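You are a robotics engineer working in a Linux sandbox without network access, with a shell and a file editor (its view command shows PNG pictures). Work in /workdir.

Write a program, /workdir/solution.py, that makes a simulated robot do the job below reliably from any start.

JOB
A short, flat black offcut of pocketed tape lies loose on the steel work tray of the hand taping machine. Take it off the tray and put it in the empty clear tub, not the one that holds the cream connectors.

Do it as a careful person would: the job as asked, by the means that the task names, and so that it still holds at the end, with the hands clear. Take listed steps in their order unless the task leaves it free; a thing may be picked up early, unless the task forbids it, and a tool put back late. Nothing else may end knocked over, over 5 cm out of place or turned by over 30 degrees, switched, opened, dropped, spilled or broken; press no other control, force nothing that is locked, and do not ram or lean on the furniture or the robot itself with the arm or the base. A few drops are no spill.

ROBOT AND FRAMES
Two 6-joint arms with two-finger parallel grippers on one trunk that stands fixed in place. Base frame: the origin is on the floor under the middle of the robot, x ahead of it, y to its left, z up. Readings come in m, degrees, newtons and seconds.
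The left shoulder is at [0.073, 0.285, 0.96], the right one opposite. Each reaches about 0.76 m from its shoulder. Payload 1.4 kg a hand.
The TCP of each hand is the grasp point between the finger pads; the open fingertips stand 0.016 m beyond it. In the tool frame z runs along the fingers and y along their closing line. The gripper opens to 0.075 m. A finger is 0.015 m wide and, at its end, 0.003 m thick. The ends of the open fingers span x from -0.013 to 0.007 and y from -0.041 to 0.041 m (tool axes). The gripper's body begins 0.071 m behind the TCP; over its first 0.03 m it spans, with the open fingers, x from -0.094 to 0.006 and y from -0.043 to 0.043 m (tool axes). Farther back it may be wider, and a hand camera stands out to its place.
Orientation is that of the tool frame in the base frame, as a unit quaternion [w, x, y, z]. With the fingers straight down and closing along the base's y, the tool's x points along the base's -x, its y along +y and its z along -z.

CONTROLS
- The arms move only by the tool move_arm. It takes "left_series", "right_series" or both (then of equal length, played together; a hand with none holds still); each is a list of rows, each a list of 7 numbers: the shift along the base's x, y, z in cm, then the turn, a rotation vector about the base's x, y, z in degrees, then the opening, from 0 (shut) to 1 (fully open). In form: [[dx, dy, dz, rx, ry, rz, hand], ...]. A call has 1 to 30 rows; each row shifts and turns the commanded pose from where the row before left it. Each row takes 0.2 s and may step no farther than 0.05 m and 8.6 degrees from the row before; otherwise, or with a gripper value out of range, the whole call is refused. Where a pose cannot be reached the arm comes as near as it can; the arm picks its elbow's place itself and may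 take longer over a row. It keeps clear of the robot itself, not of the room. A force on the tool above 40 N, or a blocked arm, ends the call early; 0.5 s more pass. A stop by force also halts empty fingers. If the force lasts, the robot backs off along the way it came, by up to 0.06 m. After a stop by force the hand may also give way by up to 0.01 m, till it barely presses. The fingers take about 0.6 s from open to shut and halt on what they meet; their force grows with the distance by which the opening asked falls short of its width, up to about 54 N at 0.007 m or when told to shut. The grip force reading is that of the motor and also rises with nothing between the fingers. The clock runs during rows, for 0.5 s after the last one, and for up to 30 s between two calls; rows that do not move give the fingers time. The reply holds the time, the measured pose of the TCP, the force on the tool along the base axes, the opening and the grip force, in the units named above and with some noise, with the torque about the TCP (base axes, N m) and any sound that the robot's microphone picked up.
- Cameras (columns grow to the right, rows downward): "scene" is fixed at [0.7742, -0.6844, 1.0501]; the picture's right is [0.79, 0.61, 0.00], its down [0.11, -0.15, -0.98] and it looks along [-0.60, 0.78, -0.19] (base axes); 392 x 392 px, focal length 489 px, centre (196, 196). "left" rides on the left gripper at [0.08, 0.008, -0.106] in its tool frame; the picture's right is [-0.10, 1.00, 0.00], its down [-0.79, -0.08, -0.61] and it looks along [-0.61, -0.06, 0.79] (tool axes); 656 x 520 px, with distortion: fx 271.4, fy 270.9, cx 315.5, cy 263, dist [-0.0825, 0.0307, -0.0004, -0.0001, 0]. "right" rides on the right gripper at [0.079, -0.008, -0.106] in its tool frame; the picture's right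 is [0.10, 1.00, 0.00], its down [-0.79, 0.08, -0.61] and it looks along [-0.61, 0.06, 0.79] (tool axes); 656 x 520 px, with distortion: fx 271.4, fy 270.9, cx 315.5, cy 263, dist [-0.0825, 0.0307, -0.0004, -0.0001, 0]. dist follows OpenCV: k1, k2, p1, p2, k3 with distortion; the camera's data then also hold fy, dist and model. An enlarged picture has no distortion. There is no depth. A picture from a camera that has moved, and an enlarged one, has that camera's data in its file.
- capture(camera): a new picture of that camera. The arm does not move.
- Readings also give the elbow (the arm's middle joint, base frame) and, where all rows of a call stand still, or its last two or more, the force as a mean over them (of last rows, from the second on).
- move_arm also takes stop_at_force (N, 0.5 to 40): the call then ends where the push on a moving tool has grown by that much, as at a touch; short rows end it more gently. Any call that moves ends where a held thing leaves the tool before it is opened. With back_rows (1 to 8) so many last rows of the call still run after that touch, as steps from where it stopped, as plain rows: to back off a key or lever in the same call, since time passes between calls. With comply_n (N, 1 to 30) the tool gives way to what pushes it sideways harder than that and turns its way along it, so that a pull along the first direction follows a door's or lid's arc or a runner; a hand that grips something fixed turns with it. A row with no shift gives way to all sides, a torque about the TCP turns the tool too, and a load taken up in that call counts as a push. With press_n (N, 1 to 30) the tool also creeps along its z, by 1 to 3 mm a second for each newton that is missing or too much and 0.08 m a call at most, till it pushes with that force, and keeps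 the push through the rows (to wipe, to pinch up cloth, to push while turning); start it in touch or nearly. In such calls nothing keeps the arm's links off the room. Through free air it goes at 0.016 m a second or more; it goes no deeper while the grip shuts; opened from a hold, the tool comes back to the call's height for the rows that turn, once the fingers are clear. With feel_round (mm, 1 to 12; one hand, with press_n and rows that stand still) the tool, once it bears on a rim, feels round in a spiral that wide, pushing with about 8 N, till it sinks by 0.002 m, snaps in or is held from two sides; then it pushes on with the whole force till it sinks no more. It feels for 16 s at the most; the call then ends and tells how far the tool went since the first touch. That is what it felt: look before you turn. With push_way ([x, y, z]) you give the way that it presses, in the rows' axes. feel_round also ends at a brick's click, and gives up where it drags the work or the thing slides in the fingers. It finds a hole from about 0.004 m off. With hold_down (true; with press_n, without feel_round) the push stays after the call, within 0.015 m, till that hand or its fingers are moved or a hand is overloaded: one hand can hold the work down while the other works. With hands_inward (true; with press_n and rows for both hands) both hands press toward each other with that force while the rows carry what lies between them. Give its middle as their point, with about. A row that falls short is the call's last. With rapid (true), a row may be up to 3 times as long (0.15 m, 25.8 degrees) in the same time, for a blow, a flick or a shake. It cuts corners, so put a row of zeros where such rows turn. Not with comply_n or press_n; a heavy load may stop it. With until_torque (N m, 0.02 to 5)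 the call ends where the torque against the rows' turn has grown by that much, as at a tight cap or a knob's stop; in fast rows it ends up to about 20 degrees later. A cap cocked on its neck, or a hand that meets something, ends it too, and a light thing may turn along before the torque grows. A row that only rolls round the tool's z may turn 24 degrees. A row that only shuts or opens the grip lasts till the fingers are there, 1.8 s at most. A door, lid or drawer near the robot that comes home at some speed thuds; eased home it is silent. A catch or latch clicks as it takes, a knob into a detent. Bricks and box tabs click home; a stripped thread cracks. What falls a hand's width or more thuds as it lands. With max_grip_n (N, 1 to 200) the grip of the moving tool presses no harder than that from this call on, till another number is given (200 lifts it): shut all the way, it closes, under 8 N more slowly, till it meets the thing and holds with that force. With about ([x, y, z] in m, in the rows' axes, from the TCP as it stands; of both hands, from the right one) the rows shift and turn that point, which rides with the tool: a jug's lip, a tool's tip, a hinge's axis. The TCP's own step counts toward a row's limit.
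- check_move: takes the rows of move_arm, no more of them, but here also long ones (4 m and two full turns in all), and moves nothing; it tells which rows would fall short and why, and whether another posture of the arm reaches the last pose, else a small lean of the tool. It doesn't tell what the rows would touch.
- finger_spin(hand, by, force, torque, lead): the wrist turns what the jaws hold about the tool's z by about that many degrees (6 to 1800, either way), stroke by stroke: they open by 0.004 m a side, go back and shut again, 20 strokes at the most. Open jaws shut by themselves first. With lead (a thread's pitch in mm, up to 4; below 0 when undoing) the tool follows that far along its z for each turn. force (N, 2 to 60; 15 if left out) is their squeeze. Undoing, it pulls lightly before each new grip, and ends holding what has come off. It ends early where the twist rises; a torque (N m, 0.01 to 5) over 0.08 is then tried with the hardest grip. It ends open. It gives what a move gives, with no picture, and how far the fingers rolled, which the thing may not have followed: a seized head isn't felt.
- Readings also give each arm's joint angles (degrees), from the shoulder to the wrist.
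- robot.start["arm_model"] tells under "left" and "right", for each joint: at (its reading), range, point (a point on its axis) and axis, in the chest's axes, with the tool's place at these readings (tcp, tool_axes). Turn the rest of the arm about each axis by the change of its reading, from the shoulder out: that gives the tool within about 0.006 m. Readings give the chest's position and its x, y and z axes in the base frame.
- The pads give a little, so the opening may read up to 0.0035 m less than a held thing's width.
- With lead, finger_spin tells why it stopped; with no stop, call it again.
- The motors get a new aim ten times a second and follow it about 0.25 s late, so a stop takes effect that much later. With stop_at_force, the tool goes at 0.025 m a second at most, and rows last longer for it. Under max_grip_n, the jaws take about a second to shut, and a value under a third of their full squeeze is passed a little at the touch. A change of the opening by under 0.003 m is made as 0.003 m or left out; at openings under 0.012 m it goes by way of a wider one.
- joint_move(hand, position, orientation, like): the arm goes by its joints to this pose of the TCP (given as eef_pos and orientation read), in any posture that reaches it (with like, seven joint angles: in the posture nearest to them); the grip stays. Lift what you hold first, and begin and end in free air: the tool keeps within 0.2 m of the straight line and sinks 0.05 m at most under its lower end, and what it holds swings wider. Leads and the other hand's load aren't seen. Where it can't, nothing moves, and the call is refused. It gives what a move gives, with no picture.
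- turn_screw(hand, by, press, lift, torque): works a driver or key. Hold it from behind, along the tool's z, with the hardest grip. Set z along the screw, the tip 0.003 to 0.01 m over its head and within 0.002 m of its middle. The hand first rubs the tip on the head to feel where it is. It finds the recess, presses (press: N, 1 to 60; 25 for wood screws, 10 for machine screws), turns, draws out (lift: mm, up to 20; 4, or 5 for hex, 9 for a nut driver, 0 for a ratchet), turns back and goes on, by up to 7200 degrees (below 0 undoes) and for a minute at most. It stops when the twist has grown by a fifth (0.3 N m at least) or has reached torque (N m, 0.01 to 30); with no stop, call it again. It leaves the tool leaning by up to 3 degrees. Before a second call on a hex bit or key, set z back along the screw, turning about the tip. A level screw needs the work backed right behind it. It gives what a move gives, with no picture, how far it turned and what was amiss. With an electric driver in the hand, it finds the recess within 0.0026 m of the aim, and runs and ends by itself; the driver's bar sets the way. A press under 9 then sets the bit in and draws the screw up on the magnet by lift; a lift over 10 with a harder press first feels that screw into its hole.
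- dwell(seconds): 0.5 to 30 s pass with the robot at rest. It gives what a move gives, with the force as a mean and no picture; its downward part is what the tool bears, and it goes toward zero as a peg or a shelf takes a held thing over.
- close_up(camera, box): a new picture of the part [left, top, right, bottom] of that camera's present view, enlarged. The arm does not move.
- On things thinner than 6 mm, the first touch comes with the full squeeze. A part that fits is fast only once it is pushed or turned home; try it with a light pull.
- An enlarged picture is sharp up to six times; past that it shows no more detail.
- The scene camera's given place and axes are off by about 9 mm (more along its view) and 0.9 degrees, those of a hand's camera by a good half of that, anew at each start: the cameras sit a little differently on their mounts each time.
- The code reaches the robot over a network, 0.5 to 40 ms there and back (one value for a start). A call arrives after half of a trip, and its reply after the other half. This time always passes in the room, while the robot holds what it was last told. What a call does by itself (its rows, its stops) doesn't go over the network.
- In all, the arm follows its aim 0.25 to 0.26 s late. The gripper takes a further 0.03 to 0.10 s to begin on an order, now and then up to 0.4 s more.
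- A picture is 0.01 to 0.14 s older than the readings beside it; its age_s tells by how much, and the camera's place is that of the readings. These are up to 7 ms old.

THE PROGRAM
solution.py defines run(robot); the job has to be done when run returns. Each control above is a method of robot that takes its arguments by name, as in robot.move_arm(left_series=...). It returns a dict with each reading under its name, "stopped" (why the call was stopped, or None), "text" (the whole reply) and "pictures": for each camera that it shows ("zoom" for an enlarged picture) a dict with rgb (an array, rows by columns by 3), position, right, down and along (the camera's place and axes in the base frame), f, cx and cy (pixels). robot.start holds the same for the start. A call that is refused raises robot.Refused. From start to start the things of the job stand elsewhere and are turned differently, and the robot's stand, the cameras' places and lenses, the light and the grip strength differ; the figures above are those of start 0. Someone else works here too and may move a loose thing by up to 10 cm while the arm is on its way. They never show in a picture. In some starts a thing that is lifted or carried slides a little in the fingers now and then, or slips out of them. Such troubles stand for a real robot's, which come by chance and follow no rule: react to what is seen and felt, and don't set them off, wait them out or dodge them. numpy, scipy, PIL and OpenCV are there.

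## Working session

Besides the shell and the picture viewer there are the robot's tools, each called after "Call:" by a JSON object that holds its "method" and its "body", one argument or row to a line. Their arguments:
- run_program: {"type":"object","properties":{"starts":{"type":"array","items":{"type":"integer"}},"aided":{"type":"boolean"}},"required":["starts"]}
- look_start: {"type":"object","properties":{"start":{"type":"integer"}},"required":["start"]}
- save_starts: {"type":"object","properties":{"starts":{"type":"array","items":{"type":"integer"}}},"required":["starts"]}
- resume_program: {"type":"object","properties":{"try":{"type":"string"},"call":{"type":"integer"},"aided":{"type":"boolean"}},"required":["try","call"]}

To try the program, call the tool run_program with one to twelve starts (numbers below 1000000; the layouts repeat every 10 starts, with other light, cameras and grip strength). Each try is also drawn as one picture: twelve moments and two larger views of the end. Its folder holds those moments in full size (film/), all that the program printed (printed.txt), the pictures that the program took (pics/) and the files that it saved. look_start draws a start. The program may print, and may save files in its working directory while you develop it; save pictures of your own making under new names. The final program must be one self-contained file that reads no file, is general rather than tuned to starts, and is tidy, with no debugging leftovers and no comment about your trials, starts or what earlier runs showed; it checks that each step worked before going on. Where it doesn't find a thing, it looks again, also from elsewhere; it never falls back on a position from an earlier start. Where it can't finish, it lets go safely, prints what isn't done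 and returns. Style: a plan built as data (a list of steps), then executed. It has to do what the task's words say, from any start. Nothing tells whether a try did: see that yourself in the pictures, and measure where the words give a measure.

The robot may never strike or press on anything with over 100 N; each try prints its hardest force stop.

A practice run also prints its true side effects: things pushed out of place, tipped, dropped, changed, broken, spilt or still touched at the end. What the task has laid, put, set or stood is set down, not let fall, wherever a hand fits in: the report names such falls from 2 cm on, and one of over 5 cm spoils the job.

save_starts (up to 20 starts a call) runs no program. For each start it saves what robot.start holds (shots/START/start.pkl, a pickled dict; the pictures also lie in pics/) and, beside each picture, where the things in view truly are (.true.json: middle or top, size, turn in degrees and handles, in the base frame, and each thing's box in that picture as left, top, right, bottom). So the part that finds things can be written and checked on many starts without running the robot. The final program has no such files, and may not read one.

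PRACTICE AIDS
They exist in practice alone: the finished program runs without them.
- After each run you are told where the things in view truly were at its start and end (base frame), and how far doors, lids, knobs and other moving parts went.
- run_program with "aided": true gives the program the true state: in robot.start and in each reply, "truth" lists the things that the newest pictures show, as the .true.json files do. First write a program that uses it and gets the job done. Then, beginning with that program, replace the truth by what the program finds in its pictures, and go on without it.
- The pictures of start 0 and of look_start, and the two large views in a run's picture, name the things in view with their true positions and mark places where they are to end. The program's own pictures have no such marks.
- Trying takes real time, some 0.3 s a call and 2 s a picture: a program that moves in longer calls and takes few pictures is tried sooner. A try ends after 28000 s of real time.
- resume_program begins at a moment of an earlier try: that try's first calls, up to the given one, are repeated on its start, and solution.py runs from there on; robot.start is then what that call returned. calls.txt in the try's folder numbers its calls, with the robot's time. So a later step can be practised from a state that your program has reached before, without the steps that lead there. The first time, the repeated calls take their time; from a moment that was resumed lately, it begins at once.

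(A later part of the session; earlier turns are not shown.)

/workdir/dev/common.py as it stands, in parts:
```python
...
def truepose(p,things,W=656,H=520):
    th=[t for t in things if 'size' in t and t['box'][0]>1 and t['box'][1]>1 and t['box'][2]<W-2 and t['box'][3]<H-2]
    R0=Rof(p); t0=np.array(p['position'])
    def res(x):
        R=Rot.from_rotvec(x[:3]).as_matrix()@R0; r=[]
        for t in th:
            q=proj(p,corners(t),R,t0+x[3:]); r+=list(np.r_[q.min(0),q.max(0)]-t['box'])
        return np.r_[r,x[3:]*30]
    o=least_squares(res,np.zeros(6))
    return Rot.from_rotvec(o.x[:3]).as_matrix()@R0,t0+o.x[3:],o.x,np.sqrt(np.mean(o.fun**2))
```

View /workdir/t.png

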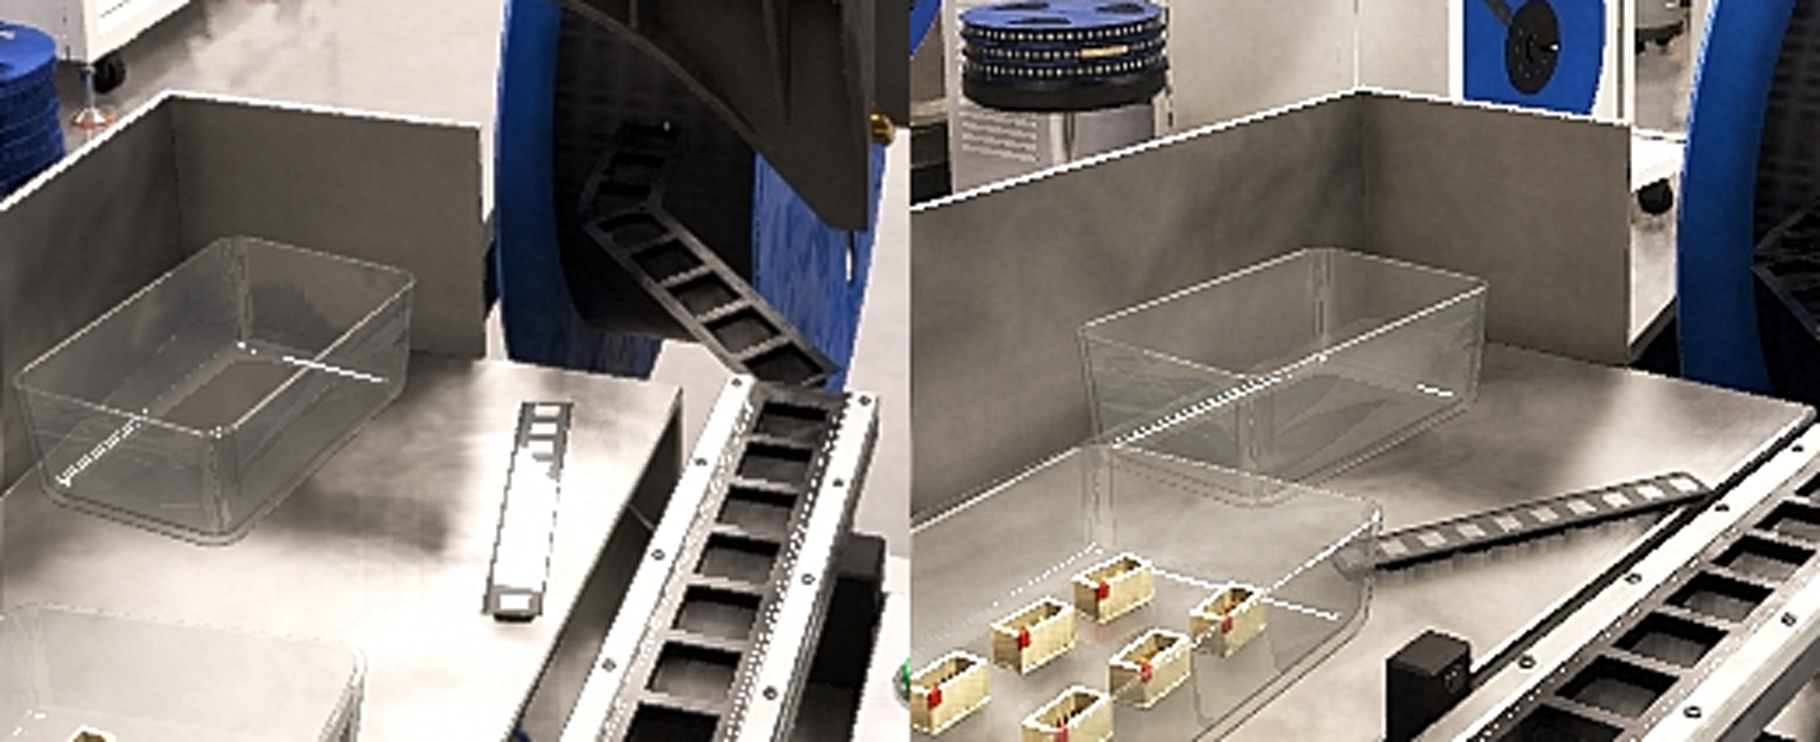

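```bash
cd /workdir; sed -i "s/if 'size' in t and t\['box'\]/if 'size' in t and 'box' in t and t['box']/" dev/common.py
python3 -c "
import sys; sys.path.insert(0,'dev')
from common import *
np.set_printoptions(precision=1,suppress=True)
for i in range(20):
    s=pickle.load(open(f'shots/{i}/start.pkl','rb'))
    o=[]
    for c in ['right','left']:
        p=s['pictures'][c]; th=json.load(open(f'shots/{i}/pics/000_{c}.true.json'))['things']
        R,t,x,r=truepose(p,th)
        o+=[c,np.degrees(x[:3]),x[3:]*1000,round(r,2),p['f'],p['cx'],p['cy']]
    print(i,*o)
"

```

```text
0 right [-2.2  6.4 -2.9] [ 9.6  3.7 31.5] 1.34 271.4 315.5 263.0 left [ 0.3 -6.7  1.4] [-32.8  -5.5 -23.7] 1.59 271.4 315.5 263.0
1 right [ 0.1 -2.4 -2.4] [-20.7   3.8  -3.9] 1.29 271.4 315.5 263.0 left [-2.3 -3.8 -9.5] [-50.2  46.8  -8.7] 6.55 271.4 315.5 263.0
2 right [-10.    1.1  -5.1] [-45.4  78.2  53. ] 7.3 271.4 315.5 263.0 left [-0.9 -8.6 -3.4] [-69.3  26.4 -29.1] 7.14 271.4 315.5 263.0
3 right [-4.8  0.8 -5.7] [-11.   54.3  31.7] 4.03 271.4 315.5 263.0 left [-2.  -1.9 -2. ] [-38.8  39.2  11.8] 5.34 271.4 315.5 263.0
4 right [-2.5 -1.1 -1. ] [-9.   2.4 23.7] 1.28 271.4 315.5 263.0 left [-5.4 -8.  -4.9] [-61.8  54.9 -29.4] 7.05 271.4 315.5 263.0
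5 right [-4.6 -0.2 -1.6] [-30.3  16.7  17.7] 2.03 271.4 315.5 263.0 left [-3.2 -3.9 -1. ] [-65.3  48.3   1.1] 7.55 271.4 315.5 263.0
6 right [ 0.8 -0.4 -1.2] [-4.3 -0.3  9.3] 1.19 271.4 315.5 263.0 left [ -2.2  -5.4 -11.2] [-42.8  66.4   5.5] 6.13 271.4 315.5 263.0
7 right [ 0.9  0.3 -3.5] [-12.2   9.6  17.3] 1.59 271.4 315.5 263.0 left [ 1.   0.  -1.7] [-10.2   1.8  -0.8] 1.72 271.4 315.5 263.0
8 right [-2.4 -2.1 -3.9] [-13.4   9.   10.2] 1.33 271.4 315.5 263.0 left [ 2.7 -0.7  0.9] [ -6.4 -11.2  -5.1] 1.24 271.4 315.5 263.0
9 right [-2.3 -4.7  1.3] [-49.5   0.7  10.5] 2.09 271.4 315.5 263.0 left [-2.7 -0.5 -2.5] [-19.1  15.1  -4. ] 4.67 271.4 315.5 263.0
10 right [-0.6  5.6 -3.4] [ 3.4  2.  18.4] 1.34 271.4 315.5 263.0 left [ 0.6 -4.8  1. ] [-20.7  -1.5 -20.2] 2.04 271.4 315.5 263.0
11 right [-1.6 -0.3 -3.1] [-19.8  15.3  17.4] 2.67 271.4 315.5 263.0 left [-1.9 -1.8 -7.8] [-30.1  34.7   2.9] 4.97 271.4 315.5 263.0
12 right [-10.4   0.9  -5. ] [-54.6  88.3  61.6] 6.94 271.4 315.5 263.0 left [-2.1 -7.5 -3.6] [-58.2  27.2 -23. ] 6.8 271.4 315.5 263.0
13 right [-5.1 -0.9 -5.6] [-17.   55.1  21. ] 4.59 271.4 315.5 263.0 left [-4.  -0.7 -1.8] [-30.8  39.7  13.2] 5.91 271.4 315.5 263.0
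14 right [-2.1 -2.6 -1.1] [-16.8  13.    7.2] 1.33 271.4 315.5 263.0 left [-4.9 -7.8 -3.9] [-64.1  51.  -32.4] 7.15 271.4 315.5 263.0
15 right [-4.9  0.4 -2.3] [-31.4  15.5  15.8] 2.18 271.4 315.5 263.0 left [-2.5 -4.6 -1.6] [-65.2  46.4   0.6] 8.73 271.4 315.5 263.0
16 right [-2.1  0.2 -4.1] [-17.3  40.8  26.8] 2.59 271.4 315.5 263.0 left [ -2.8  -3.4 -11.3] [-29.   66.   12.9] 6.18 271.4 315.5 263.0
17 right [ 1.6 -1.4 -3.3] [-9.8  5.9 -0. ] 1.24 271.4 315.5 263.0 left [ 0.4  0.7 -2.2] [-5.3  9.5 -2.6] 2.28 271.4 315.5 263.0
18 right [-1.9 -4.2 -4. ] [-26.6  12.1  -8.8] 1.08 271.4 315.5 263.0 left [ 0.5  1.1 -0.6] [13.4  1.9  2.2] 2.34 271.4 315.5 263.0
19 right [-1.3 -4.4  1.2] [-35.3   2.5   4.9] 1.84 271.4 315.5 263.0 left [-1.9 -1.  -3.1] [-36.5   5.3  -1.8] 6.28 271.4 315.5 263.0
```

```bash
cd /workdir; cat > solution.py <<'E'
import numpy as np, pickle
from scipy.spatial.transform import Rotation as Rot
np.set_printoptions(precision=4,suppress=True)
def pose(r,h):
    q=r[h+'_orientation']; return np.array(r[h+'_eef_pos']),Rot.from_quat([q[1],q[2],q[3],q[0]]).as_matrix()
DOWN=np.diag([-1.,1,-1])
def ori(yaw,pitch=0): return Rot.from_euler('z',yaw,degrees=True).as_matrix()@DOWN@Rot.from_euler('y',pitch,degrees=True).as_matrix()
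def run(robot):
    r=robot.start; log=[]
    cmd={h:pose(r,h) for h in('left','right')}
    th={t['name']:t for t in r['truth']} if isinstance(r['truth'],list) else None
    print(type(r['truth']), r['truth'] if th is None else '')
    def go(h,p,R,o=1.):
        p0,R0=cmd[h]; d=np.array(p)-p0; w=Rot.from_matrix(R@R0.T).as_rotvec(degrees=True)
        n=int(max(np.linalg.norm(d)/.03,np.linalg.norm(w)/7)+1)
        rows=[[*(d*100/n),*(w/n),o]]*n+[[0]*6+[o]]*2
        r=robot.move_arm(**{h+'_series':rows}); cmd[h]=(np.array(p),R)
        q,Q=pose(r,h)
        print(h,'t',r['t'],'err',(q-p)*1000,Rot.from_matrix(Q@R.T).as_rotvec(degrees=True),r['stopped'],r[h+'_force'],r[h+'_joint angles'],list(r.get('pictures',{})))
        return r
    def cap(c,box=None):
        r=robot.capture(camera=c) if box is None else robot.close_up(camera=c,box=box)
        log.append(r); return r
    tape=np.array(th['tape sample']['centre']); tub=np.array(th['near hand taper reject tub']['centre']); ty=th['tape sample']['yaw']%180
    r=go('right',*cmd['right']); print(r['text'])
    r=go('right',*cmd['right'])
    go('left',[.25,.2,1.0],ori(0))
    go('right',[tub[0]-.06,tub[1],.96],ori(0,20)); r=cap('right'); print(r['text'])
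    r=cap('right',[220,100,440,280]); print(r['text'], {k:v for k,v in r['pictures']['zoom'].items() if k!='rgb'})
    go('right',[tub[0]-.03,tub[1],.90],ori(0,0)); cap('right')
    go('right',[tape[0],tape[1],.92],ori(0,0)); cap('right')
    go('right',[tape[0],tape[1],.92],ori(ty-180,0)); cap('right');cap('left');cap('scene')
    go('right',[tape[0],tape[1],.82],ori(ty-180,0)); cap('right');cap('left');cap('scene')
    go('right',[tape[0],tape[1],.82],ori(ty-180,0),0.); cap('right')
    go('right',[tape[0],tape[1],.95],ori(ty-180,0),.5); cap('right')
    print(robot.check_move(right_series=[[30,0,0,0,0,0,1]])['text'])
    pickle.dump(log,open('log.pkl','wb'))
E
```

```text
(no output)
```

Call:
{"method": "run_program", "body": {
  "starts": [6],
  "aided": true
}}

```text
start 6: the program ran to its end; ended at 17 s after 23 calls; force stops 0; side effects: none; picture: runs/002_start6/film.png
truly, at the start (base frame, m): tape sample middle [0.429, -0.084, 0.739], turned -63.0 degrees; near hand taper reject tub middle [0.556, -0.096, 0.766], turned -80.0 degrees; near hand taper feed button middle [0.248, -0.09, 0.718], slid to -0.0 (shut 0.0, open 0.004); bent-pin connector middle [0.468, 0.062, 0.747], turned -83.0 degrees; bent-pin connector middle [0.468, 0.1, 0.747], turned -84.0 degrees; connector middle [0.463, 0.141, 0.747], turned -84.0 degrees; connector feed tub middle [0.49, 0.122, 0.758], turned -86.0 degrees; connector middle [0.461, 0.18, 0.747], turned -77.0 degrees; bent-pin connector middle [0.519, 0.065, 0.747], turned -95.0 degrees; bent-pin connector middle [0.516, 0.104, 0.747], turned -91.0 degrees; connector middle [0.512, 0.145, 0.747], turned -86.0 degrees; connector middle [0.511, 0.183, 0.747], turned -77.0 degrees
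truly, at the end (base frame, m): tape sample middle [0.429, -0.084, 0.739], turned -63.0 degrees; near hand taper reject tub middle [0.556, -0.096, 0.766], turned -80.0 degrees; near hand taper feed button middle [0.248, -0.09, 0.718], slid to -0.0 (shut 0.0, open 0.004); connector middle [0.461, 0.18, 0.747], turned -77.0 degrees; connector middle [0.463, 0.141, 0.747], turned -84.0 degrees; bent-pin connector middle [0.468, 0.1, 0.747], turned -84.0 degrees; connector feed tub middle [0.49, 0.122, 0.758], turned -86.0 degrees; bent-pin connector middle [0.468, 0.062, 0.747], turned -83.0 degrees; connector middle [0.511, 0.183, 0.747], turned -77.0 degrees; connector middle [0.512, 0.145, 0.747], turned -86.0 degrees; bent-pin connector middle [0.516, 0.104, 0.747], turned -91.0 degrees; bent-pin connector middle [0.519, 0.065, 0.747], turned -95.0 degrees; near hand taper sealing head middle [0.33, 0.58, 0.774], slid to -0.0 (shut 0.0, open 0.011)
truly, parts that move: near hand taper feed button slides from 0 (shut) to 4 (open) mm: -0 at the start, -0 to -0 on the way, -0 at the end; near hand taper sealing head slides from 0 (shut) to 11 (open) mm: -0 at the start, -0 to -0 on the way, -0 at the end
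ation: [0.001, 0.001, 1.0, -0.005]
left_force: [0.2, 0.1, -0.2]
left_mean force: [0.1, -0.05, -0.1]
left_ft_torque: [-0.03, 0.0, 0.0]
left_width: 0.0749
left_finger_force: 0.1
left_joint angles: [45.0, 18.6, 0.0, 81.0, 80.0, 89.6, 44.9]
left_elbow: [0.134, 0.226, 1.21]
right_eef_pos: [0.3157, -0.2354, 1.0094]
right_orientation: [-0.001, 0.0, 1.0, 0.004]
right_force: [0.2, 0.0, 0.0]
right_mean force: [-0.04, -0.1, 0.03]
right_ft_torque: [-0.01, -0.03, -0.03]
right_width: 0.0749
right_finger_force: 0.1
right_joint angles: [11.9, 7.9, 0.0, 89.5, 82.6, 89.6, 11.9]
right_elbow: [0.115, -0.2879, 1.2221]
right joints allow a turn about the tool's z of: [110.0, -140.0]
chest position: [-0.0, 0.0, 0.96]
chest axes: [[1.0, 0.0, 0.0], [0.0, 1.0, 0.0], [0.0, 0.0, 1.0]]
right t 2.3 err [ 0.1 -0.1  0. ] [0. 0. 0.] None [0.6, -0.2, -0.8] [11.9, 7.9, 0.0, 89.5, 82.6, 89.6, 11.9] []
left t 4.5 err [ 0.4 -2.3 -1.4] [-0.1146  0.      0.2292] None [3.5, -2.2, 1.3] [23.5, -3.5, 0.0, 103.8, 79.6, 89.9, 23.7] []
right t 5.6 err [-137.2 -105.1   36.1] [  0.2863 -15.5287   0.2997] None [-5.1, -2.7, -2.2] [15.5, 23.3, 0.0, 73.7, 87.3, 88.6, 15.2] []
taken
2.78 times; it has an f, cx and cy of its own {'position': array([ 0.2882, -0.21  ,  1.1085]), 'right': array([-0.1001,  0.9949,  0.0124]), 'down': array([0.8329, 0.0769, 0.5479]), 'along': array([ 0.5441,  0.0652, -0.8365]), 'f': 755.2, 'cx': 285.3, 'cy': 472.6, 'age_s': 0.023}
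right t 7.2 err [-135.7 -103.3   32.4] [  0.3447 -14.3637   0.1149] None [4.1, 1.5, 1.1] [16.8, 13.0, 0.0, 100.1, 53.0, 93.8, 16.1] []
right t 9.0 err [-132.1 -102.1   33.1] [  0.6898 -14.9466   0.2299] None [3.7, 1.2, 0.8] [25.3, -5.9, 0.0, 115.5, 56.5, 95.6, 24.3] []
right t 11.8 err [-138.5 -103.8   34.6] [-13.2264  -6.8514   0.298 ] None [-2.8, -1.6, -1.7] [26.0, -3.4, 0.0, 112.4, 70.5, 104.9, 88.6] []
right t 13.6 err [-135.  -101.    37.3] [-12.9208  -7.4478   0.1401] None [-0.6, 0.0, 0.7] [26.2, 3.4, 0.0, 128.9, 46.8, 104.9, 88.9] []
right t 15.3 err [-135.3 -101.1   37. ] [-12.9208  -7.4478   0.1401] None [0.2, 0.2, 1.5] [26.3, 3.4, 0.0, 129.0, 46.7, 104.9, 88.9] []
right t 17.3 err [-138.1 -103.2   30.8] [-13.4976  -6.4151   0.298 ] None [0.4, -0.3, -2.0] [26.1, -3.0, 0.0, 106.0, 77.1, 104.9, 88.8] []
right hand would fall short: row 1 (row 1: joint 4 at its end (1 is at the shoulder); short by 0.108 m and 0.0 degrees; no clear posture reaches the last pose from here; it does with the tool turned by [13.0, -26.0, 8.0] degrees about the base axes)
```

```bash
cd /workdir; ls runs/002_start6 runs/002_start6/*/; cat runs/002_start6/calls.txt; head -c 1500 runs/002_start6/printed.txt
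```

```text
runs/002_start6:
calls.txt
film
film.png
log.pkl
pics
printed.txt
solution.py

runs/002_start6/film/:
00_0s.png
01_0s.png
02_6s.png
03_6s.png
04_12s.png
05_12s.png
06_12s.png
07_12s.png
08_14s.png
09_14s.png
10_17s.png
11_17s.png

runs/002_start6/pics/:
000_left.json
000_left.png
000_right.json
000_right.png
000_scene.json
000_scene.png
006_right.json
006_right.png
007_zoom.json
007_zoom.png
009_right.json
009_right.png
011_right.json
011_right.png
014_right.json
014_right.png
015_left.json
015_left.png
016_scene.json
016_scene.png
018_right.json
018_right.png
019_left.json
019_left.png
020_scene.json
020_scene.png
022_right.json
022_right.png
024_right.json
024_right.png
1 1.2 s move_arm
2 2.3 s move_arm
3 4.5 s move_arm
4 5.6 s move_arm
5 5.6 s capture
6 5.7 s close_up
7 7.2 s move_arm
8 7.2 s capture
9 9.0 s move_arm
10 9.0 s capture
11 11.8 s move_arm
12 11.8 s capture
13 11.8 s capture
14 11.9 s capture
15 13.6 s move_arm
16 13.7 s capture
17 13.7 s capture
18 13.8 s capture
19 15.3 s move_arm
20 15.3 s capture
21 17.3 s move_arm
22 17.3 s capture
23 17.3 s check_move
<class 'list'> 
right t 1.2 err [ 0.1 -0.1  0. ] [0. 0. 0.] None [0.2, 0.0, 0.0] [11.9, 7.9, 0.0, 89.5, 82.6, 89.6, 11.9] []
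t: 1.2
left_eef_pos: [0.2682, 0.0466, 0.9885]
left_orientation: [0.001, 0.001, 1.0, -0.005]
left_force: [0.2, 0.1, -0.2]
left_mean force: [0.1, -0.05, -0.1]
left_ft_torque: [-0.03, 0.0, 0.0]
left_width: 0.0749
left_finger_force: 0.1
left_joint angles: [45.0, 18.6, 0.0, 81.0, 80.0, 89.6, 44.9]
left_elbow: [0.134, 0.226, 1.21]
right_eef_pos: [0.3157, -0.2354, 1.0094]
right_orientation: [-0.001, 0.0, 1.0, 0.004]
right_force: [0.2, 0.0, 0.0]
right_mean force: [-0.04, -0.1, 0.03]
right_ft_torque: [-0.01, -0.03, -0.03]
right_width: 0.0749
right_finger_force: 0.1
right_joint angles: [11.9, 7.9, 0.0, 89.5, 82.6, 89.6, 11.9]
right_elbow: [0.115, -0.2879, 1.2221]
right joints allow a turn about the tool's z of: [110.0, -140.0]
chest position: [-0.0, 0.0, 0.96]
chest axes: [[1.0, 0.0, 0.0], [0.0, 1.0, 0.0], [0.0, 0.0, 1.0]]
right t 2.3 err [ 0.1 -0.1  0. ] [0. 0. 0.] None [0.6, -0.2, -0.8] [11.9, 7.9, 0.0, 89.5, 82.6, 89.6, 11.9] []
left t 4.5 err [ 0.4 -2.3 -1.4] [-0.1146  0.      0.2292] None [3.5, -2.2, 1.3] [23.5, -3.5, 0.0, 103.8, 79.6, 89.9, 23.7] []
right t 5.6 err [-137.2 -105.1   36.1] [  0.2863 -15.5287   0.2997] None [-5.1, -2.7, -2.2] [15.5, 23.3, 0.0, 73.7, 87.3, 88.6, 15.2] []
taken
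2.78 times; it has an f, cx and cy of its own {'position': array([ 0.2882, -0.21  ,  1.1085]), 'right': array([-0.1001,  0.9949,  0.0124]), 'down': array([0.8329, 0.0769,
```

View /workdir/runs/002_start6/film.png

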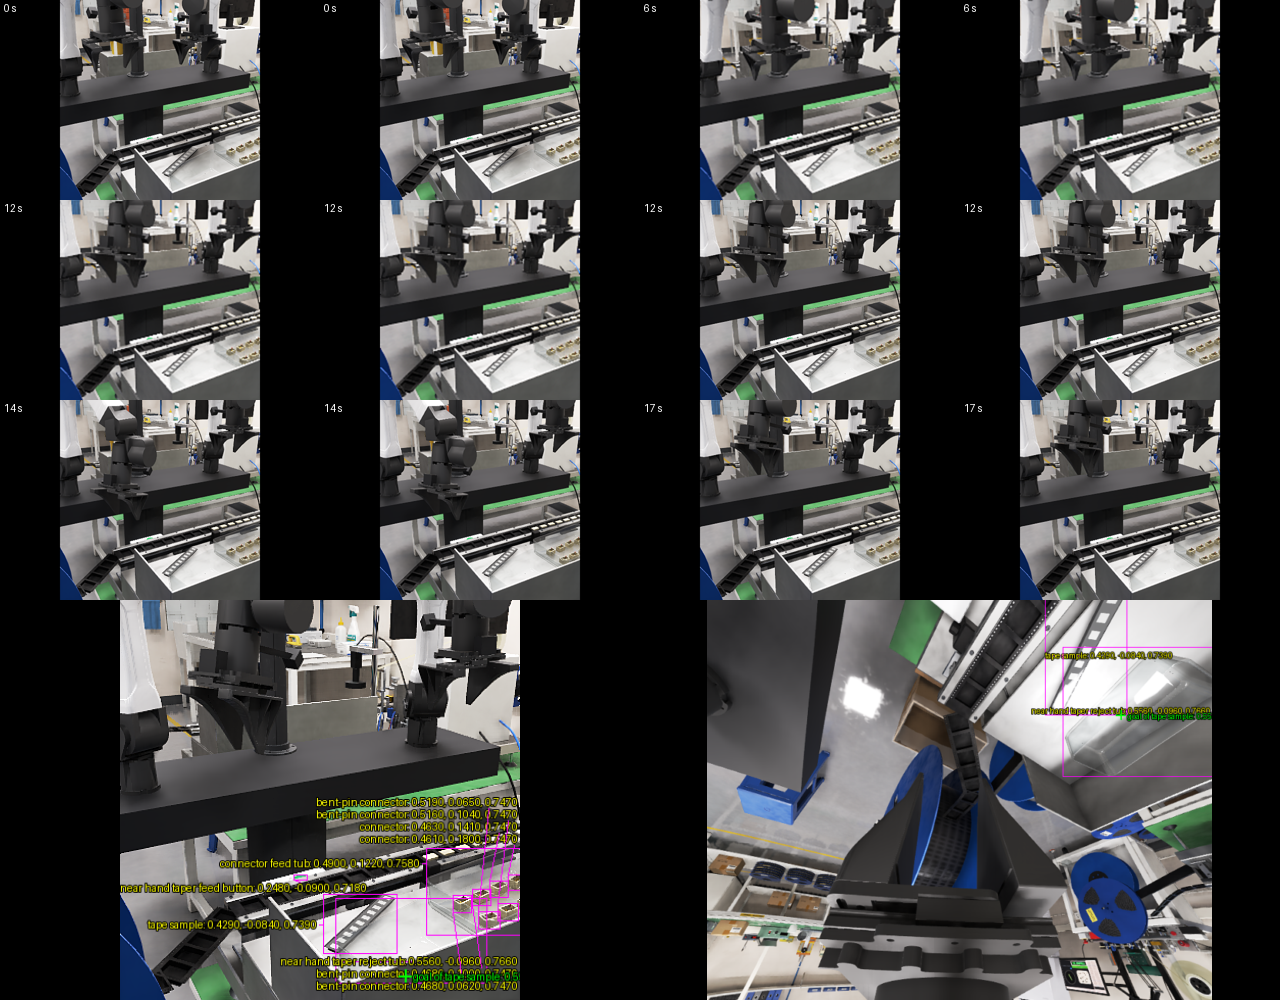

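```bash
cd /workdir; cat > dev/kin.py <<'E'
import numpy as np, pickle
from scipy.spatial.transform import Rotation as Rot
from scipy.optimize import least_squares
DOWN=np.diag([-1.,1,-1])
def rotv(v): return Rot.from_rotvec(v).as_matrix()
def ori(yaw,pitch=0,roll=0): return Rot.from_euler('z',yaw,degrees=True).as_matrix()@DOWN@Rot.from_euler('yx',[pitch,roll],degrees=True).as_matrix()
def pose(r,h):
    q=r[h+'_orientation']; return np.array(r[h+'_eef_pos']),Rot.from_quat([q[1],q[2],q[3],q[0]]).as_matrix()
J=[0,1,3,4,5,6]
class Arm:
    def __init__(s,start,h):
        m=start['arm_model'][h]; C=np.array(start['chest axes']).T; c=np.array(start['chest position'])
        s.q0=np.radians(m['at'])[J]; s.lim=np.radians(m['range'])[J]
        s.pt=np.array(m['point'])[J]@C.T+c; s.ax=np.array(m['axis'])[J]@C.T; s.ax/=np.linalg.norm(s.ax,axis=1)[:,None]
        s.p0=C@m['tcp']+c; u,_,vt=np.linalg.svd(C@np.array(m['tool_axes']).T); s.R0=u@vt
    def fk(s,q,jac=False):
        R=np.eye(3); t=np.zeros(3); A=[];P=[]
        for i in range(6):
            A.append(R@s.ax[i]); P.append(R@s.pt[i]+t)
            Ri=cvrod(s.ax[i]*(q[i]-s.q0[i])); t=t+R@(s.pt[i]-Ri@s.pt[i]); R=R@Ri
        p=R@s.p0+t
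        if jac: return p,R@s.R0,np.vstack([np.cross(A,p-np.array(P)).T,np.array(A).T])
        return p,R@s.R0
    def ik(s,p,R,q=None,margin=3):
        q=s.q0.copy() if q is None else q.copy(); m=np.radians(margin); lo=s.lim[:,0]+m; hi=s.lim[:,1]-m; lo[2]=np.radians(15)
        for it in range(40):
            a,B,Jm=s.fk(q,True); e=np.r_[p-a,.2*cv2.Rodrigues(R@B.T)[0].ravel()]; Jm[3:]*=.2
            if np.linalg.norm(e)<1e-4: return q,True
            d=np.linalg.solve(Jm.T@Jm+1e-5*np.eye(6),Jm.T@e); d*=min(1,.5/np.abs(d).max())
            q=np.clip(q+d,lo,hi)
        return q,False
import cv2
def cvrod(v): return cv2.Rodrigues(np.asarray(v,float))[0]
E
python3 -c "
import sys; sys.path.insert(0,'dev')
from kin import *
np.set_printoptions(precision=1,suppress=True)
s=pickle.load(open('shots/6/start.pkl','rb')); A={h:Arm(s,h) for h in ['left','right']}
for r in pickle.load(open('runs/002_start6/log.pkl','rb')):
    if 'right_joint angles' not in r: print(r.keys()); continue
    p,R=A['right'].fk(np.radians(r['right_joint angles'])[J]); q,Q=pose(r,'right'); print((p-q)*1000,Rot.from_matrix(Q@R.T).as_rotvec(degrees=True))
import json
for i in range(10):
    th={t['name']:t for t in json.load(open(f'shots/{i}/pics/000_right.true.json'))['things']}
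    tub=th['near hand taper reject tub']; tape=th['tape sample']; print(i,tub['centre'],tub['yaw']%180,tape['centre'],tape['yaw']%180)
    for h in A:
      out=[]
      for nm,c,yaws in [('tape',tape['centre'],[tape['yaw']%180,tape['yaw']%180-180]),('tub',tub['centre'],[tub['yaw']%180+a+b for b in (0,-180) for a in (-30,30)])]:
        for y in yaws:
            best=None
            for lean in range(0,45,3):
                d=np.array(c[:2])-A[h].pt[0][:2]; d/=np.linalg.norm(d)
                R=rotv(np.radians(lean)*np.array([d[1],-d[0],0]))@ori(y)
                q0=np.radians([30,40,80,60,90,0]); q0[5]=0
                q,ok=A[h].ik(np.array([c[0],c[1],.755]),R,q0)
                if ok: best=lean; break
            out.append(f'{nm}{y:.0f}:{best}')
      print('   ',h,*out)
"

```

```text
dict_keys(['stopped', 'text', 'taken', 'truth', 'pictures'])
dict_keys(['stopped', 'text', '2.78 times; it has an f, cx and cy of its own', 'truth', 'pictures'])
dict_keys(['stopped', 'text', 'taken', 'truth', 'pictures'])
dict_keys(['stopped', 'text', 'taken', 'truth', 'pictures'])
dict_keys(['stopped', 'text', 'taken', 'truth', 'pictures'])
dict_keys(['stopped', 'text', 'taken', 'truth', 'pictures'])
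dict_keys(['stopped', 'text', 'taken', 'truth', 'pictures'])
dict_keys(['stopped', 'text', 'taken', 'truth', 'pictures'])
dict_keys(['stopped', 'text', 'taken', 'truth', 'pictures'])
dict_keys(['stopped', 'text', 'taken', 'truth', 'pictures'])
dict_keys(['stopped', 'text', 'taken', 'truth', 'pictures'])
dict_keys(['stopped', 'text', 'taken', 'truth', 'pictures'])
0 [0.492, -0.16, 0.766] 96.0 [0.38, -0.175, 0.739] 107.0
    left tape107:None tape-73:21 tub66:21 tub126:None tub-114:30 tub-54:36
    right tape107:0 tape-73:0 tub66:0 tub126:0 tub-114:None tub-54:0
1 [0.573, -0.095, 0.766] 82.0 [0.427, -0.08, 0.739] 103.0
    left tape103:None tape-77:9 tub52:30 tub112:None tub-128:30 tub-68:39
    right tape103:0 tape-77:0 tub52:15 tub112:6 tub-128:None tub-68:6
2 [0.58, 0.024, 0.766] 101.0 [0.445, -0.024, 0.739] 116.0
    left tape116:None tape-64:3 tub71:12 tub131:None tub-109:15 tub-49:24
    right tape116:0 tape-64:0 tub71:27 tub131:18 tub-109:None tub-49:21
3 [0.575, -0.046, 0.766] 87.0 [0.432, -0.013, 0.739] 59.0
    left tape59:0 tape-121:0 tub57:21 tub117:None tub-123:24 tub-63:30
    right tape59:0 tape-121:None tub57:21 tub117:12 tub-123:None tub-63:12
4 [0.567, -0.099, 0.766] 104.0 [0.45, -0.093, 0.739] 90.0
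    left tape90:None tape-90:15 tub74:24 tub134:None tub-106:33 tub-46:39
    right tape90:0 tape-90:0 tub74:12 tub134:0 tub-106:None tub-46:9
5 [0.579, -0.079, 0.766] 79.0 [0.464, -0.087, 0.739] 75.0
    left tape75:3 tape-105:12 tub49:30 tub109:None tub-131:27 tub-71:36
    right tape75:0 tape-105:None tub49:18 tub109:9 tub-131:None tub-71:9
6 [0.556, -0.096, 0.766] 100.0 [0.429, -0.084, 0.739] 117.0
    left tape117:None tape-63:12 tub70:24 tub130:None tub-110:30 tub-50:36
    right tape117:0 tape-63:0 tub70:9 tub130:0 tub-110:None tub-50:6
7 [0.525, -0.048, 0.766] 87.0 [0.381, -0.021, 0.739] 118.0
    left tape118:None tape-62:0 tub57:12 tub117:None tub-123:12 tub-63:21
    right tape118:0 tape-62:0 tub57:9 tub117:0 tub-123:None tub-63:0
8 [0.575, 0.023, 0.766] 87.0 [0.462, -0.065, 0.739] 103.0
    left tape103:None tape-77:12 tub57:15 tub117:None tub-123:12 tub-63:21
    right tape103:0 tape-77:0 tub57:27 tub117:21 tub-123:None tub-63:18
9 [0.516, -0.057, 0.766] 72.0 [0.371, -0.092, 0.739] 108.0
    left tape108:None tape-72:3 tub42:15 tub102:None tub-138:12 tub-78:21
    right tape108:0 tape-72:0 tub42:6 tub102:0 tub-138:None tub-78:0
```

```bash
cd /workdir; cat > dev/explib.py <<'E'
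np.set_printoptions(precision=4,suppress=True)
class Ex:
    def __init__(s,robot):
        s.robot=robot; s.r=robot.start; s.log=[]; s.A={h:Arm(robot.start,h) for h in('left','right')}
        s.th={t['name']:t for t in robot.start.get('truth',[])}
    def q(s,h): return np.radians(s.r[h+'_joint angles'])[J]
    def go(s,h,p,R,o=1.,line=False,step=.03,**kw):
        A=s.A[h]; p=np.array(p,float); p0,R0=pose(s.r,h); q0=s.q(h); q1,ok=A.ik(p,R,q0)
        if not ok: print('UNREACHABLE',p,np.degrees(q1)); return
        d=p-p0; w=Rot.from_matrix(R@R0.T).as_rotvec(degrees=True)
        if line:
            n=int(max(np.linalg.norm(d)/step,np.linalg.norm(w)/7)+1)
            rows=[[*(d*100/n),*(w/n),o]]*n
        else:
            n=int(max(np.linalg.norm(d)/step,np.abs(np.degrees(q1-q0)).max()/6,np.linalg.norm(w)/6)+1)
            P=[(p0,R0)]+[A.fk(q0+(q1-q0)*k/n) for k in range(1,n)]+[(p,R)]
            rows=[[*((b[0]-a[0])*100),*Rot.from_matrix(b[1]@a[1].T).as_rotvec(degrees=True),o] for a,b in zip(P,P[1:])]
        rows+=[[0]*6+[o]]*2
        for k in range(0,len(rows),30):
            r=s.r=s.robot.move_arm(**{h+'_series':rows[k:k+30]},**kw)
            if r['stopped']: break
        q,Q=pose(r,h)
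        print(h,'t',r['t'],'pos',q,'err',(q-p)*1000,Rot.from_matrix(Q@R.T).as_rotvec(degrees=True),r['stopped'],r[h+'_force'],r[h+'_joint angles'],r[h+'_width'],r[h+'_finger_force'])
        return r
    def cap(s,c,box=None,tag=''):
        r=s.robot.capture(camera=c) if box is None else s.robot.close_up(camera=c,box=[int(b) for b in box])
        s.log.append(dict(pic=list(r['pictures'].values())[0],cam=c,box=box,tag=tag,truth=r.get('truth'),read={k:v for k,v in s.r.items() if k not in('pictures','text')}))
        for t in r.get('truth') or []: s.th[t['name']]=t
        return s.log[-1]['pic']
    def zoom(s,c,X,half,tag=''):
        p=s.robot.capture(camera=c)['pictures'][c] if c!='scene' else s.robot.start['pictures']['scene']
        d=np.array(X)-p['position']; u=p['cx']+p['f']*(d@p['right'])/(d@p['along']); v=p['cy']+p['f']*(d@p['down'])/(d@p['along'])
        H,W=p['rgb'].shape[:2]; u=np.clip(u,half,W-half); v=np.clip(v,half,H-half)
        return s.cap(c,[u-half,v-half,u+half,v+half],tag)
    def save(s): pickle.dump(s.log,open('log.pkl','wb'))
E
cat > dev/e2.py <<'E'
def run(robot):
    e=Ex(robot); th=e.th
    tape=np.array(th['tape sample']['centre']); tub=np.array(th['near hand taper reject tub']['centre']); ty=th['tape sample']['yaw']%180
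    e.go('left',[.25,.2,1.0],ori(0))
    e.go('right',[tub[0]-.06,tub[1],.93],ori(0,0)); e.cap('right'); e.zoom('right',tub,110); e.zoom('right',tape,80)
    e.go('right',[tape[0],tape[1],.93],ori(0,0)); e.cap('right')
    for y in (0,-45,-90,45,90):
        e.go('right',[tape[0],tape[1],.93],ori(y,0)); e.cap('right'); e.zoom('scene',[tape[0],tape[1],1.0],75)
    e.go('right',[tape[0],tape[1],.93],ori(ty-180,0)); e.cap('right')
    e.go('right',[tape[0],tape[1],.82],ori(ty-180,0),line=True); e.cap('right'); e.zoom('right',tape,110)
    e.go('right',[tape[0],tape[1],.82],ori(ty-180,0),0.,line=True); e.cap('right')
    e.go('right',[tape[0],tape[1],.95],ori(ty-180,0),.32,line=True); e.cap('right')
    e.save()
E
cat dev/kin.py dev/explib.py dev/e2.py > solution.py
```

```text
(no output)
```

Call:
{"method": "run_program", "body": {
  "starts": [6],
  "aided": true
}}

```text
start 6: the program ran to its end; ended at 30 s after 33 calls; force stops 0; side effects: none; picture: runs/003_start6/film.png
truly, at the start (base frame, m): tape sample middle [0.429, -0.084, 0.739], turned -63.0 degrees; near hand taper reject tub middle [0.556, -0.096, 0.766], turned -80.0 degrees; near hand taper feed button middle [0.248, -0.09, 0.718], slid to -0.0 (shut 0.0, open 0.004); bent-pin connector middle [0.468, 0.062, 0.747], turned -83.0 degrees; bent-pin connector middle [0.468, 0.1, 0.747], turned -84.0 degrees; connector middle [0.463, 0.141, 0.747], turned -84.0 degrees; connector feed tub middle [0.49, 0.122, 0.758], turned -86.0 degrees; connector middle [0.461, 0.18, 0.747], turned -77.0 degrees; bent-pin connector middle [0.519, 0.065, 0.747], turned -95.0 degrees; bent-pin connector middle [0.516, 0.104, 0.747], turned -91.0 degrees; connector middle [0.512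, 0.145, 0.747], turned -86.0 degrees; connector middle [0.511, 0.183, 0.747], turned -77.0 degrees
truly, at the end (base frame, m): tape sample middle [0.429, -0.084, 0.739], turned -63.0 degrees; near hand taper reject tub middle [0.556, -0.096, 0.766], turned -80.0 degrees; bent-pin connector middle [0.468, 0.062, 0.747], turned -83.0 degrees; bent-pin connector middle [0.519, 0.065, 0.747], turned -95.0 degrees; bent-pin connector middle [0.468, 0.1, 0.747], turned -84.0 degrees; near hand taper feed button middle [0.248, -0.09, 0.718], slid to -0.0 (shut 0.0, open 0.004); bent-pin connector middle [0.516, 0.104, 0.747], turned -91.0 degrees; connector feed tub middle [0.49, 0.122, 0.758], turned -86.0 degrees; connector middle [0.463, 0.141, 0.747], turned -84.0 degrees; connector middle [0.461, 0.18, 0.747], turned -77.0 degrees
truly, parts that move: near hand taper feed button slides from 0 (shut) to 4 (open) mm: -0 at the start, -0 to -0 on the way, -0 at the end
left t 2.2 pos [0.2517 0.1967 0.9971] err [ 1.7 -3.3 -2.9] [0.1146 0.3438 0.    ] None [1.9, -1.9, 1.7] [23.6, -2.8, 0.0, 103.5, 79.7, 89.9, 23.6] 0.0749 0.1
UNREACHABLE [ 0.496 -0.096  0.93 ] [23.0228 86.4967 15.     85.     89.9909 23.0815]
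right t 4.7 pos [ 0.4288 -0.0863  0.9345] err [-0.2 -2.3  4.5] [0.4584 0.     0.3438] None [-6.1, -2.7, -2.5] [27.2, 47.5, 0.0, 48.0, 84.3, 89.5, 27.0] 0.0749 0.0
right t 5.9 pos [ 0.4289 -0.0841  0.9297] err [-0.1 -0.1 -0.3] [-0.3438  0.     -0.1146] None [-4.0, -2.4, -0.9] [27.7, 48.0, 0.0, 48.1, 84.0, 90.2, 27.8] 0.0749 0.1
right t 8.5 pos [ 0.4289 -0.0798  0.9212] err [-0.1  4.2 -8.8] [-0.5654  0.7301  0.2273] None [-0.7, -0.4, -1.4] [25.4, 41.4, 0.0, 61.6, 78.0, 90.2, 70.2] 0.0749 0.0
right t 11.2 pos [ 0.4288 -0.0839  0.9299] err [-0.2  0.1 -0.1] [-0.3239 -0.     -0.081 ] None [6.2, 2.6, 0.5] [25.1, 30.9, 0.0, 76.5, 72.7, 90.3, 115.2] 0.0749 0.1
UNREACHABLE [ 0.429 -0.084  0.93 ] [ 31.7052  49.6409  45.1701  85.      90.0021 -13.3062]
right t 18.8 pos [ 0.4287 -0.0867  0.9363] err [-0.3 -2.7  6.3] [ 0.      0.6483 -0.9725] None [-3.1, -2.8, -1.4] [34.7, 43.4, 0.0, 54.7, 82.4, 89.7, -54.3] 0.0749 0.1
right t 25.0 pos [ 0.4289 -0.0818  0.9226] err [-0.1  2.2 -7.4] [-0.1293  0.8854  1.1511] None [2.4, 1.6, 0.4] [24.6, 37.5, 0.0, 67.8, 75.6, 89.7, 86.5] 0.0749 0.2
right t 26.8 pos [ 0.4312 -0.0825  0.8318] err [ 2.2  1.5 11.8] [ 0.6933 -1.4997 -0.185 ] None [0.3, 0.4, 1.9] [24.5, 39.4, 0.0, 85.7, 53.1, 89.9, 87.6] 0.0749 0.1
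right t 28.1 pos [ 0.4287 -0.0851  0.8188] err [-0.3 -1.1 -1.2] [-0.022  -0.2553 -0.3426] None [0.8, -0.2, 1.3] [24.4, 41.1, 0.0, 85.9, 52.7, 90.1, 87.7] 0.0 33.6
right t 30.1 pos [ 0.4272 -0.0875  0.9374] err [ -1.8  -3.5 -12.6] [-0.7912  1.56   -0.3426] None [1.8, 1.7, -2.7] [24.2, 37.1, 0.0, 65.1, 79.6, 90.1, 87.5] 0.0239 0.0
```

```bash
cd /workdir; cat > dev/mont.py <<'E'
import sys,pickle,cv2,numpy as np
def mont(ims,n,out,size=None):
    H=max(i.shape[0] for i in ims); W=max(i.shape[1] for i in ims)
    ims=[cv2.copyMakeBorder(i,0,H-i.shape[0],0,W-i.shape[1],0) for i in ims]
    while len(ims)%n: ims.append(ims[0]*0)
    m=np.vstack([np.hstack(ims[k:k+n]) for k in range(0,len(ims),n)])
    if size: m=cv2.resize(m,None,fx=size,fy=size,interpolation=cv2.INTER_AREA)
    cv2.imwrite(out,m)
if __name__=='__main__':
    L=pickle.load(open(sys.argv[1]+'/log.pkl','rb'))
    for i,l in enumerate(L): print(i,l['cam'],l['box'],l['tag'],l['pic']['rgb'].shape,l['pic']['f'])
    idx=list(map(int,sys.argv[3:])) or range(len(L))
    ims=[]
    for i in idx:
        im=L[i]['pic']['rgb'][:,:,::-1].copy(); cv2.putText(im,str(i),(5,20),0,.7,(0,0,255),2); ims.append(im)
    mont(ims,int(sys.argv[2]),'t.png')
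E
python3 dev/mont.py runs/003_start6 3 3 4 8 14 15 16 17 18 12
```

```text
0 right None  (520, 656, 3) 271.4
1 right [np.float64(270.03980478373256), np.float64(180.4795944457466), np.float64(490.03980478373256), np.float64(400.4795944457466)]  (521, 656, 3) 614.9
2 right [np.float64(323.65944260031927), np.float64(140.1795203575188), np.float64(483.65944260031927), np.float64(300.1795203575188)]  (521, 656, 3) 849.0
3 right None  (520, 656, 3) 271.4
4 right None  (520, 656, 3) 271.4
5 scene [np.float64(160.6741317294974), np.float64(63.267959851428515), np.float64(310.6741317294974), np.float64(213.26795985142851)]  (392, 392, 3) 1407.3
6 right None  (520, 656, 3) 271.4
7 scene [np.float64(160.6741317294974), np.float64(63.267959851428515), np.float64(310.6741317294974), np.float64(213.26795985142851)]  (392, 392, 3) 1407.3
8 right None  (520, 656, 3) 271.4
9 scene [np.float64(160.6741317294974), np.float64(63.267959851428515), np.float64(310.6741317294974), np.float64(213.26795985142851)]  (392, 392, 3) 1407.3
10 right None  (520, 656, 3) 271.4
11 scene [np.float64(160.6741317294974), np.float64(63.267959851428515), np.float64(310.6741317294974), np.float64(213.26795985142851)]  (392, 392, 3) 1407.3
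12 right None  (520, 656, 3) 271.4
13 scene [np.float64(160.6741317294974), np.float64(63.267959851428515), np.float64(310.6741317294974), np.float64(213.26795985142851)]  (392, 392, 3) 1407.3
14 right None  (520, 656, 3) 271.4
15 right None  (520, 656, 3) 271.4
16 right [np.float64(198.3129400158807), np.float64(75.36477748271537), np.float64(418.3129400158807), np.float64(295.36477748271534)]  (521, 656, 3) 616.4
17 right None  (520, 656, 3) 271.4
18 right None  (520, 656, 3) 271.4
```

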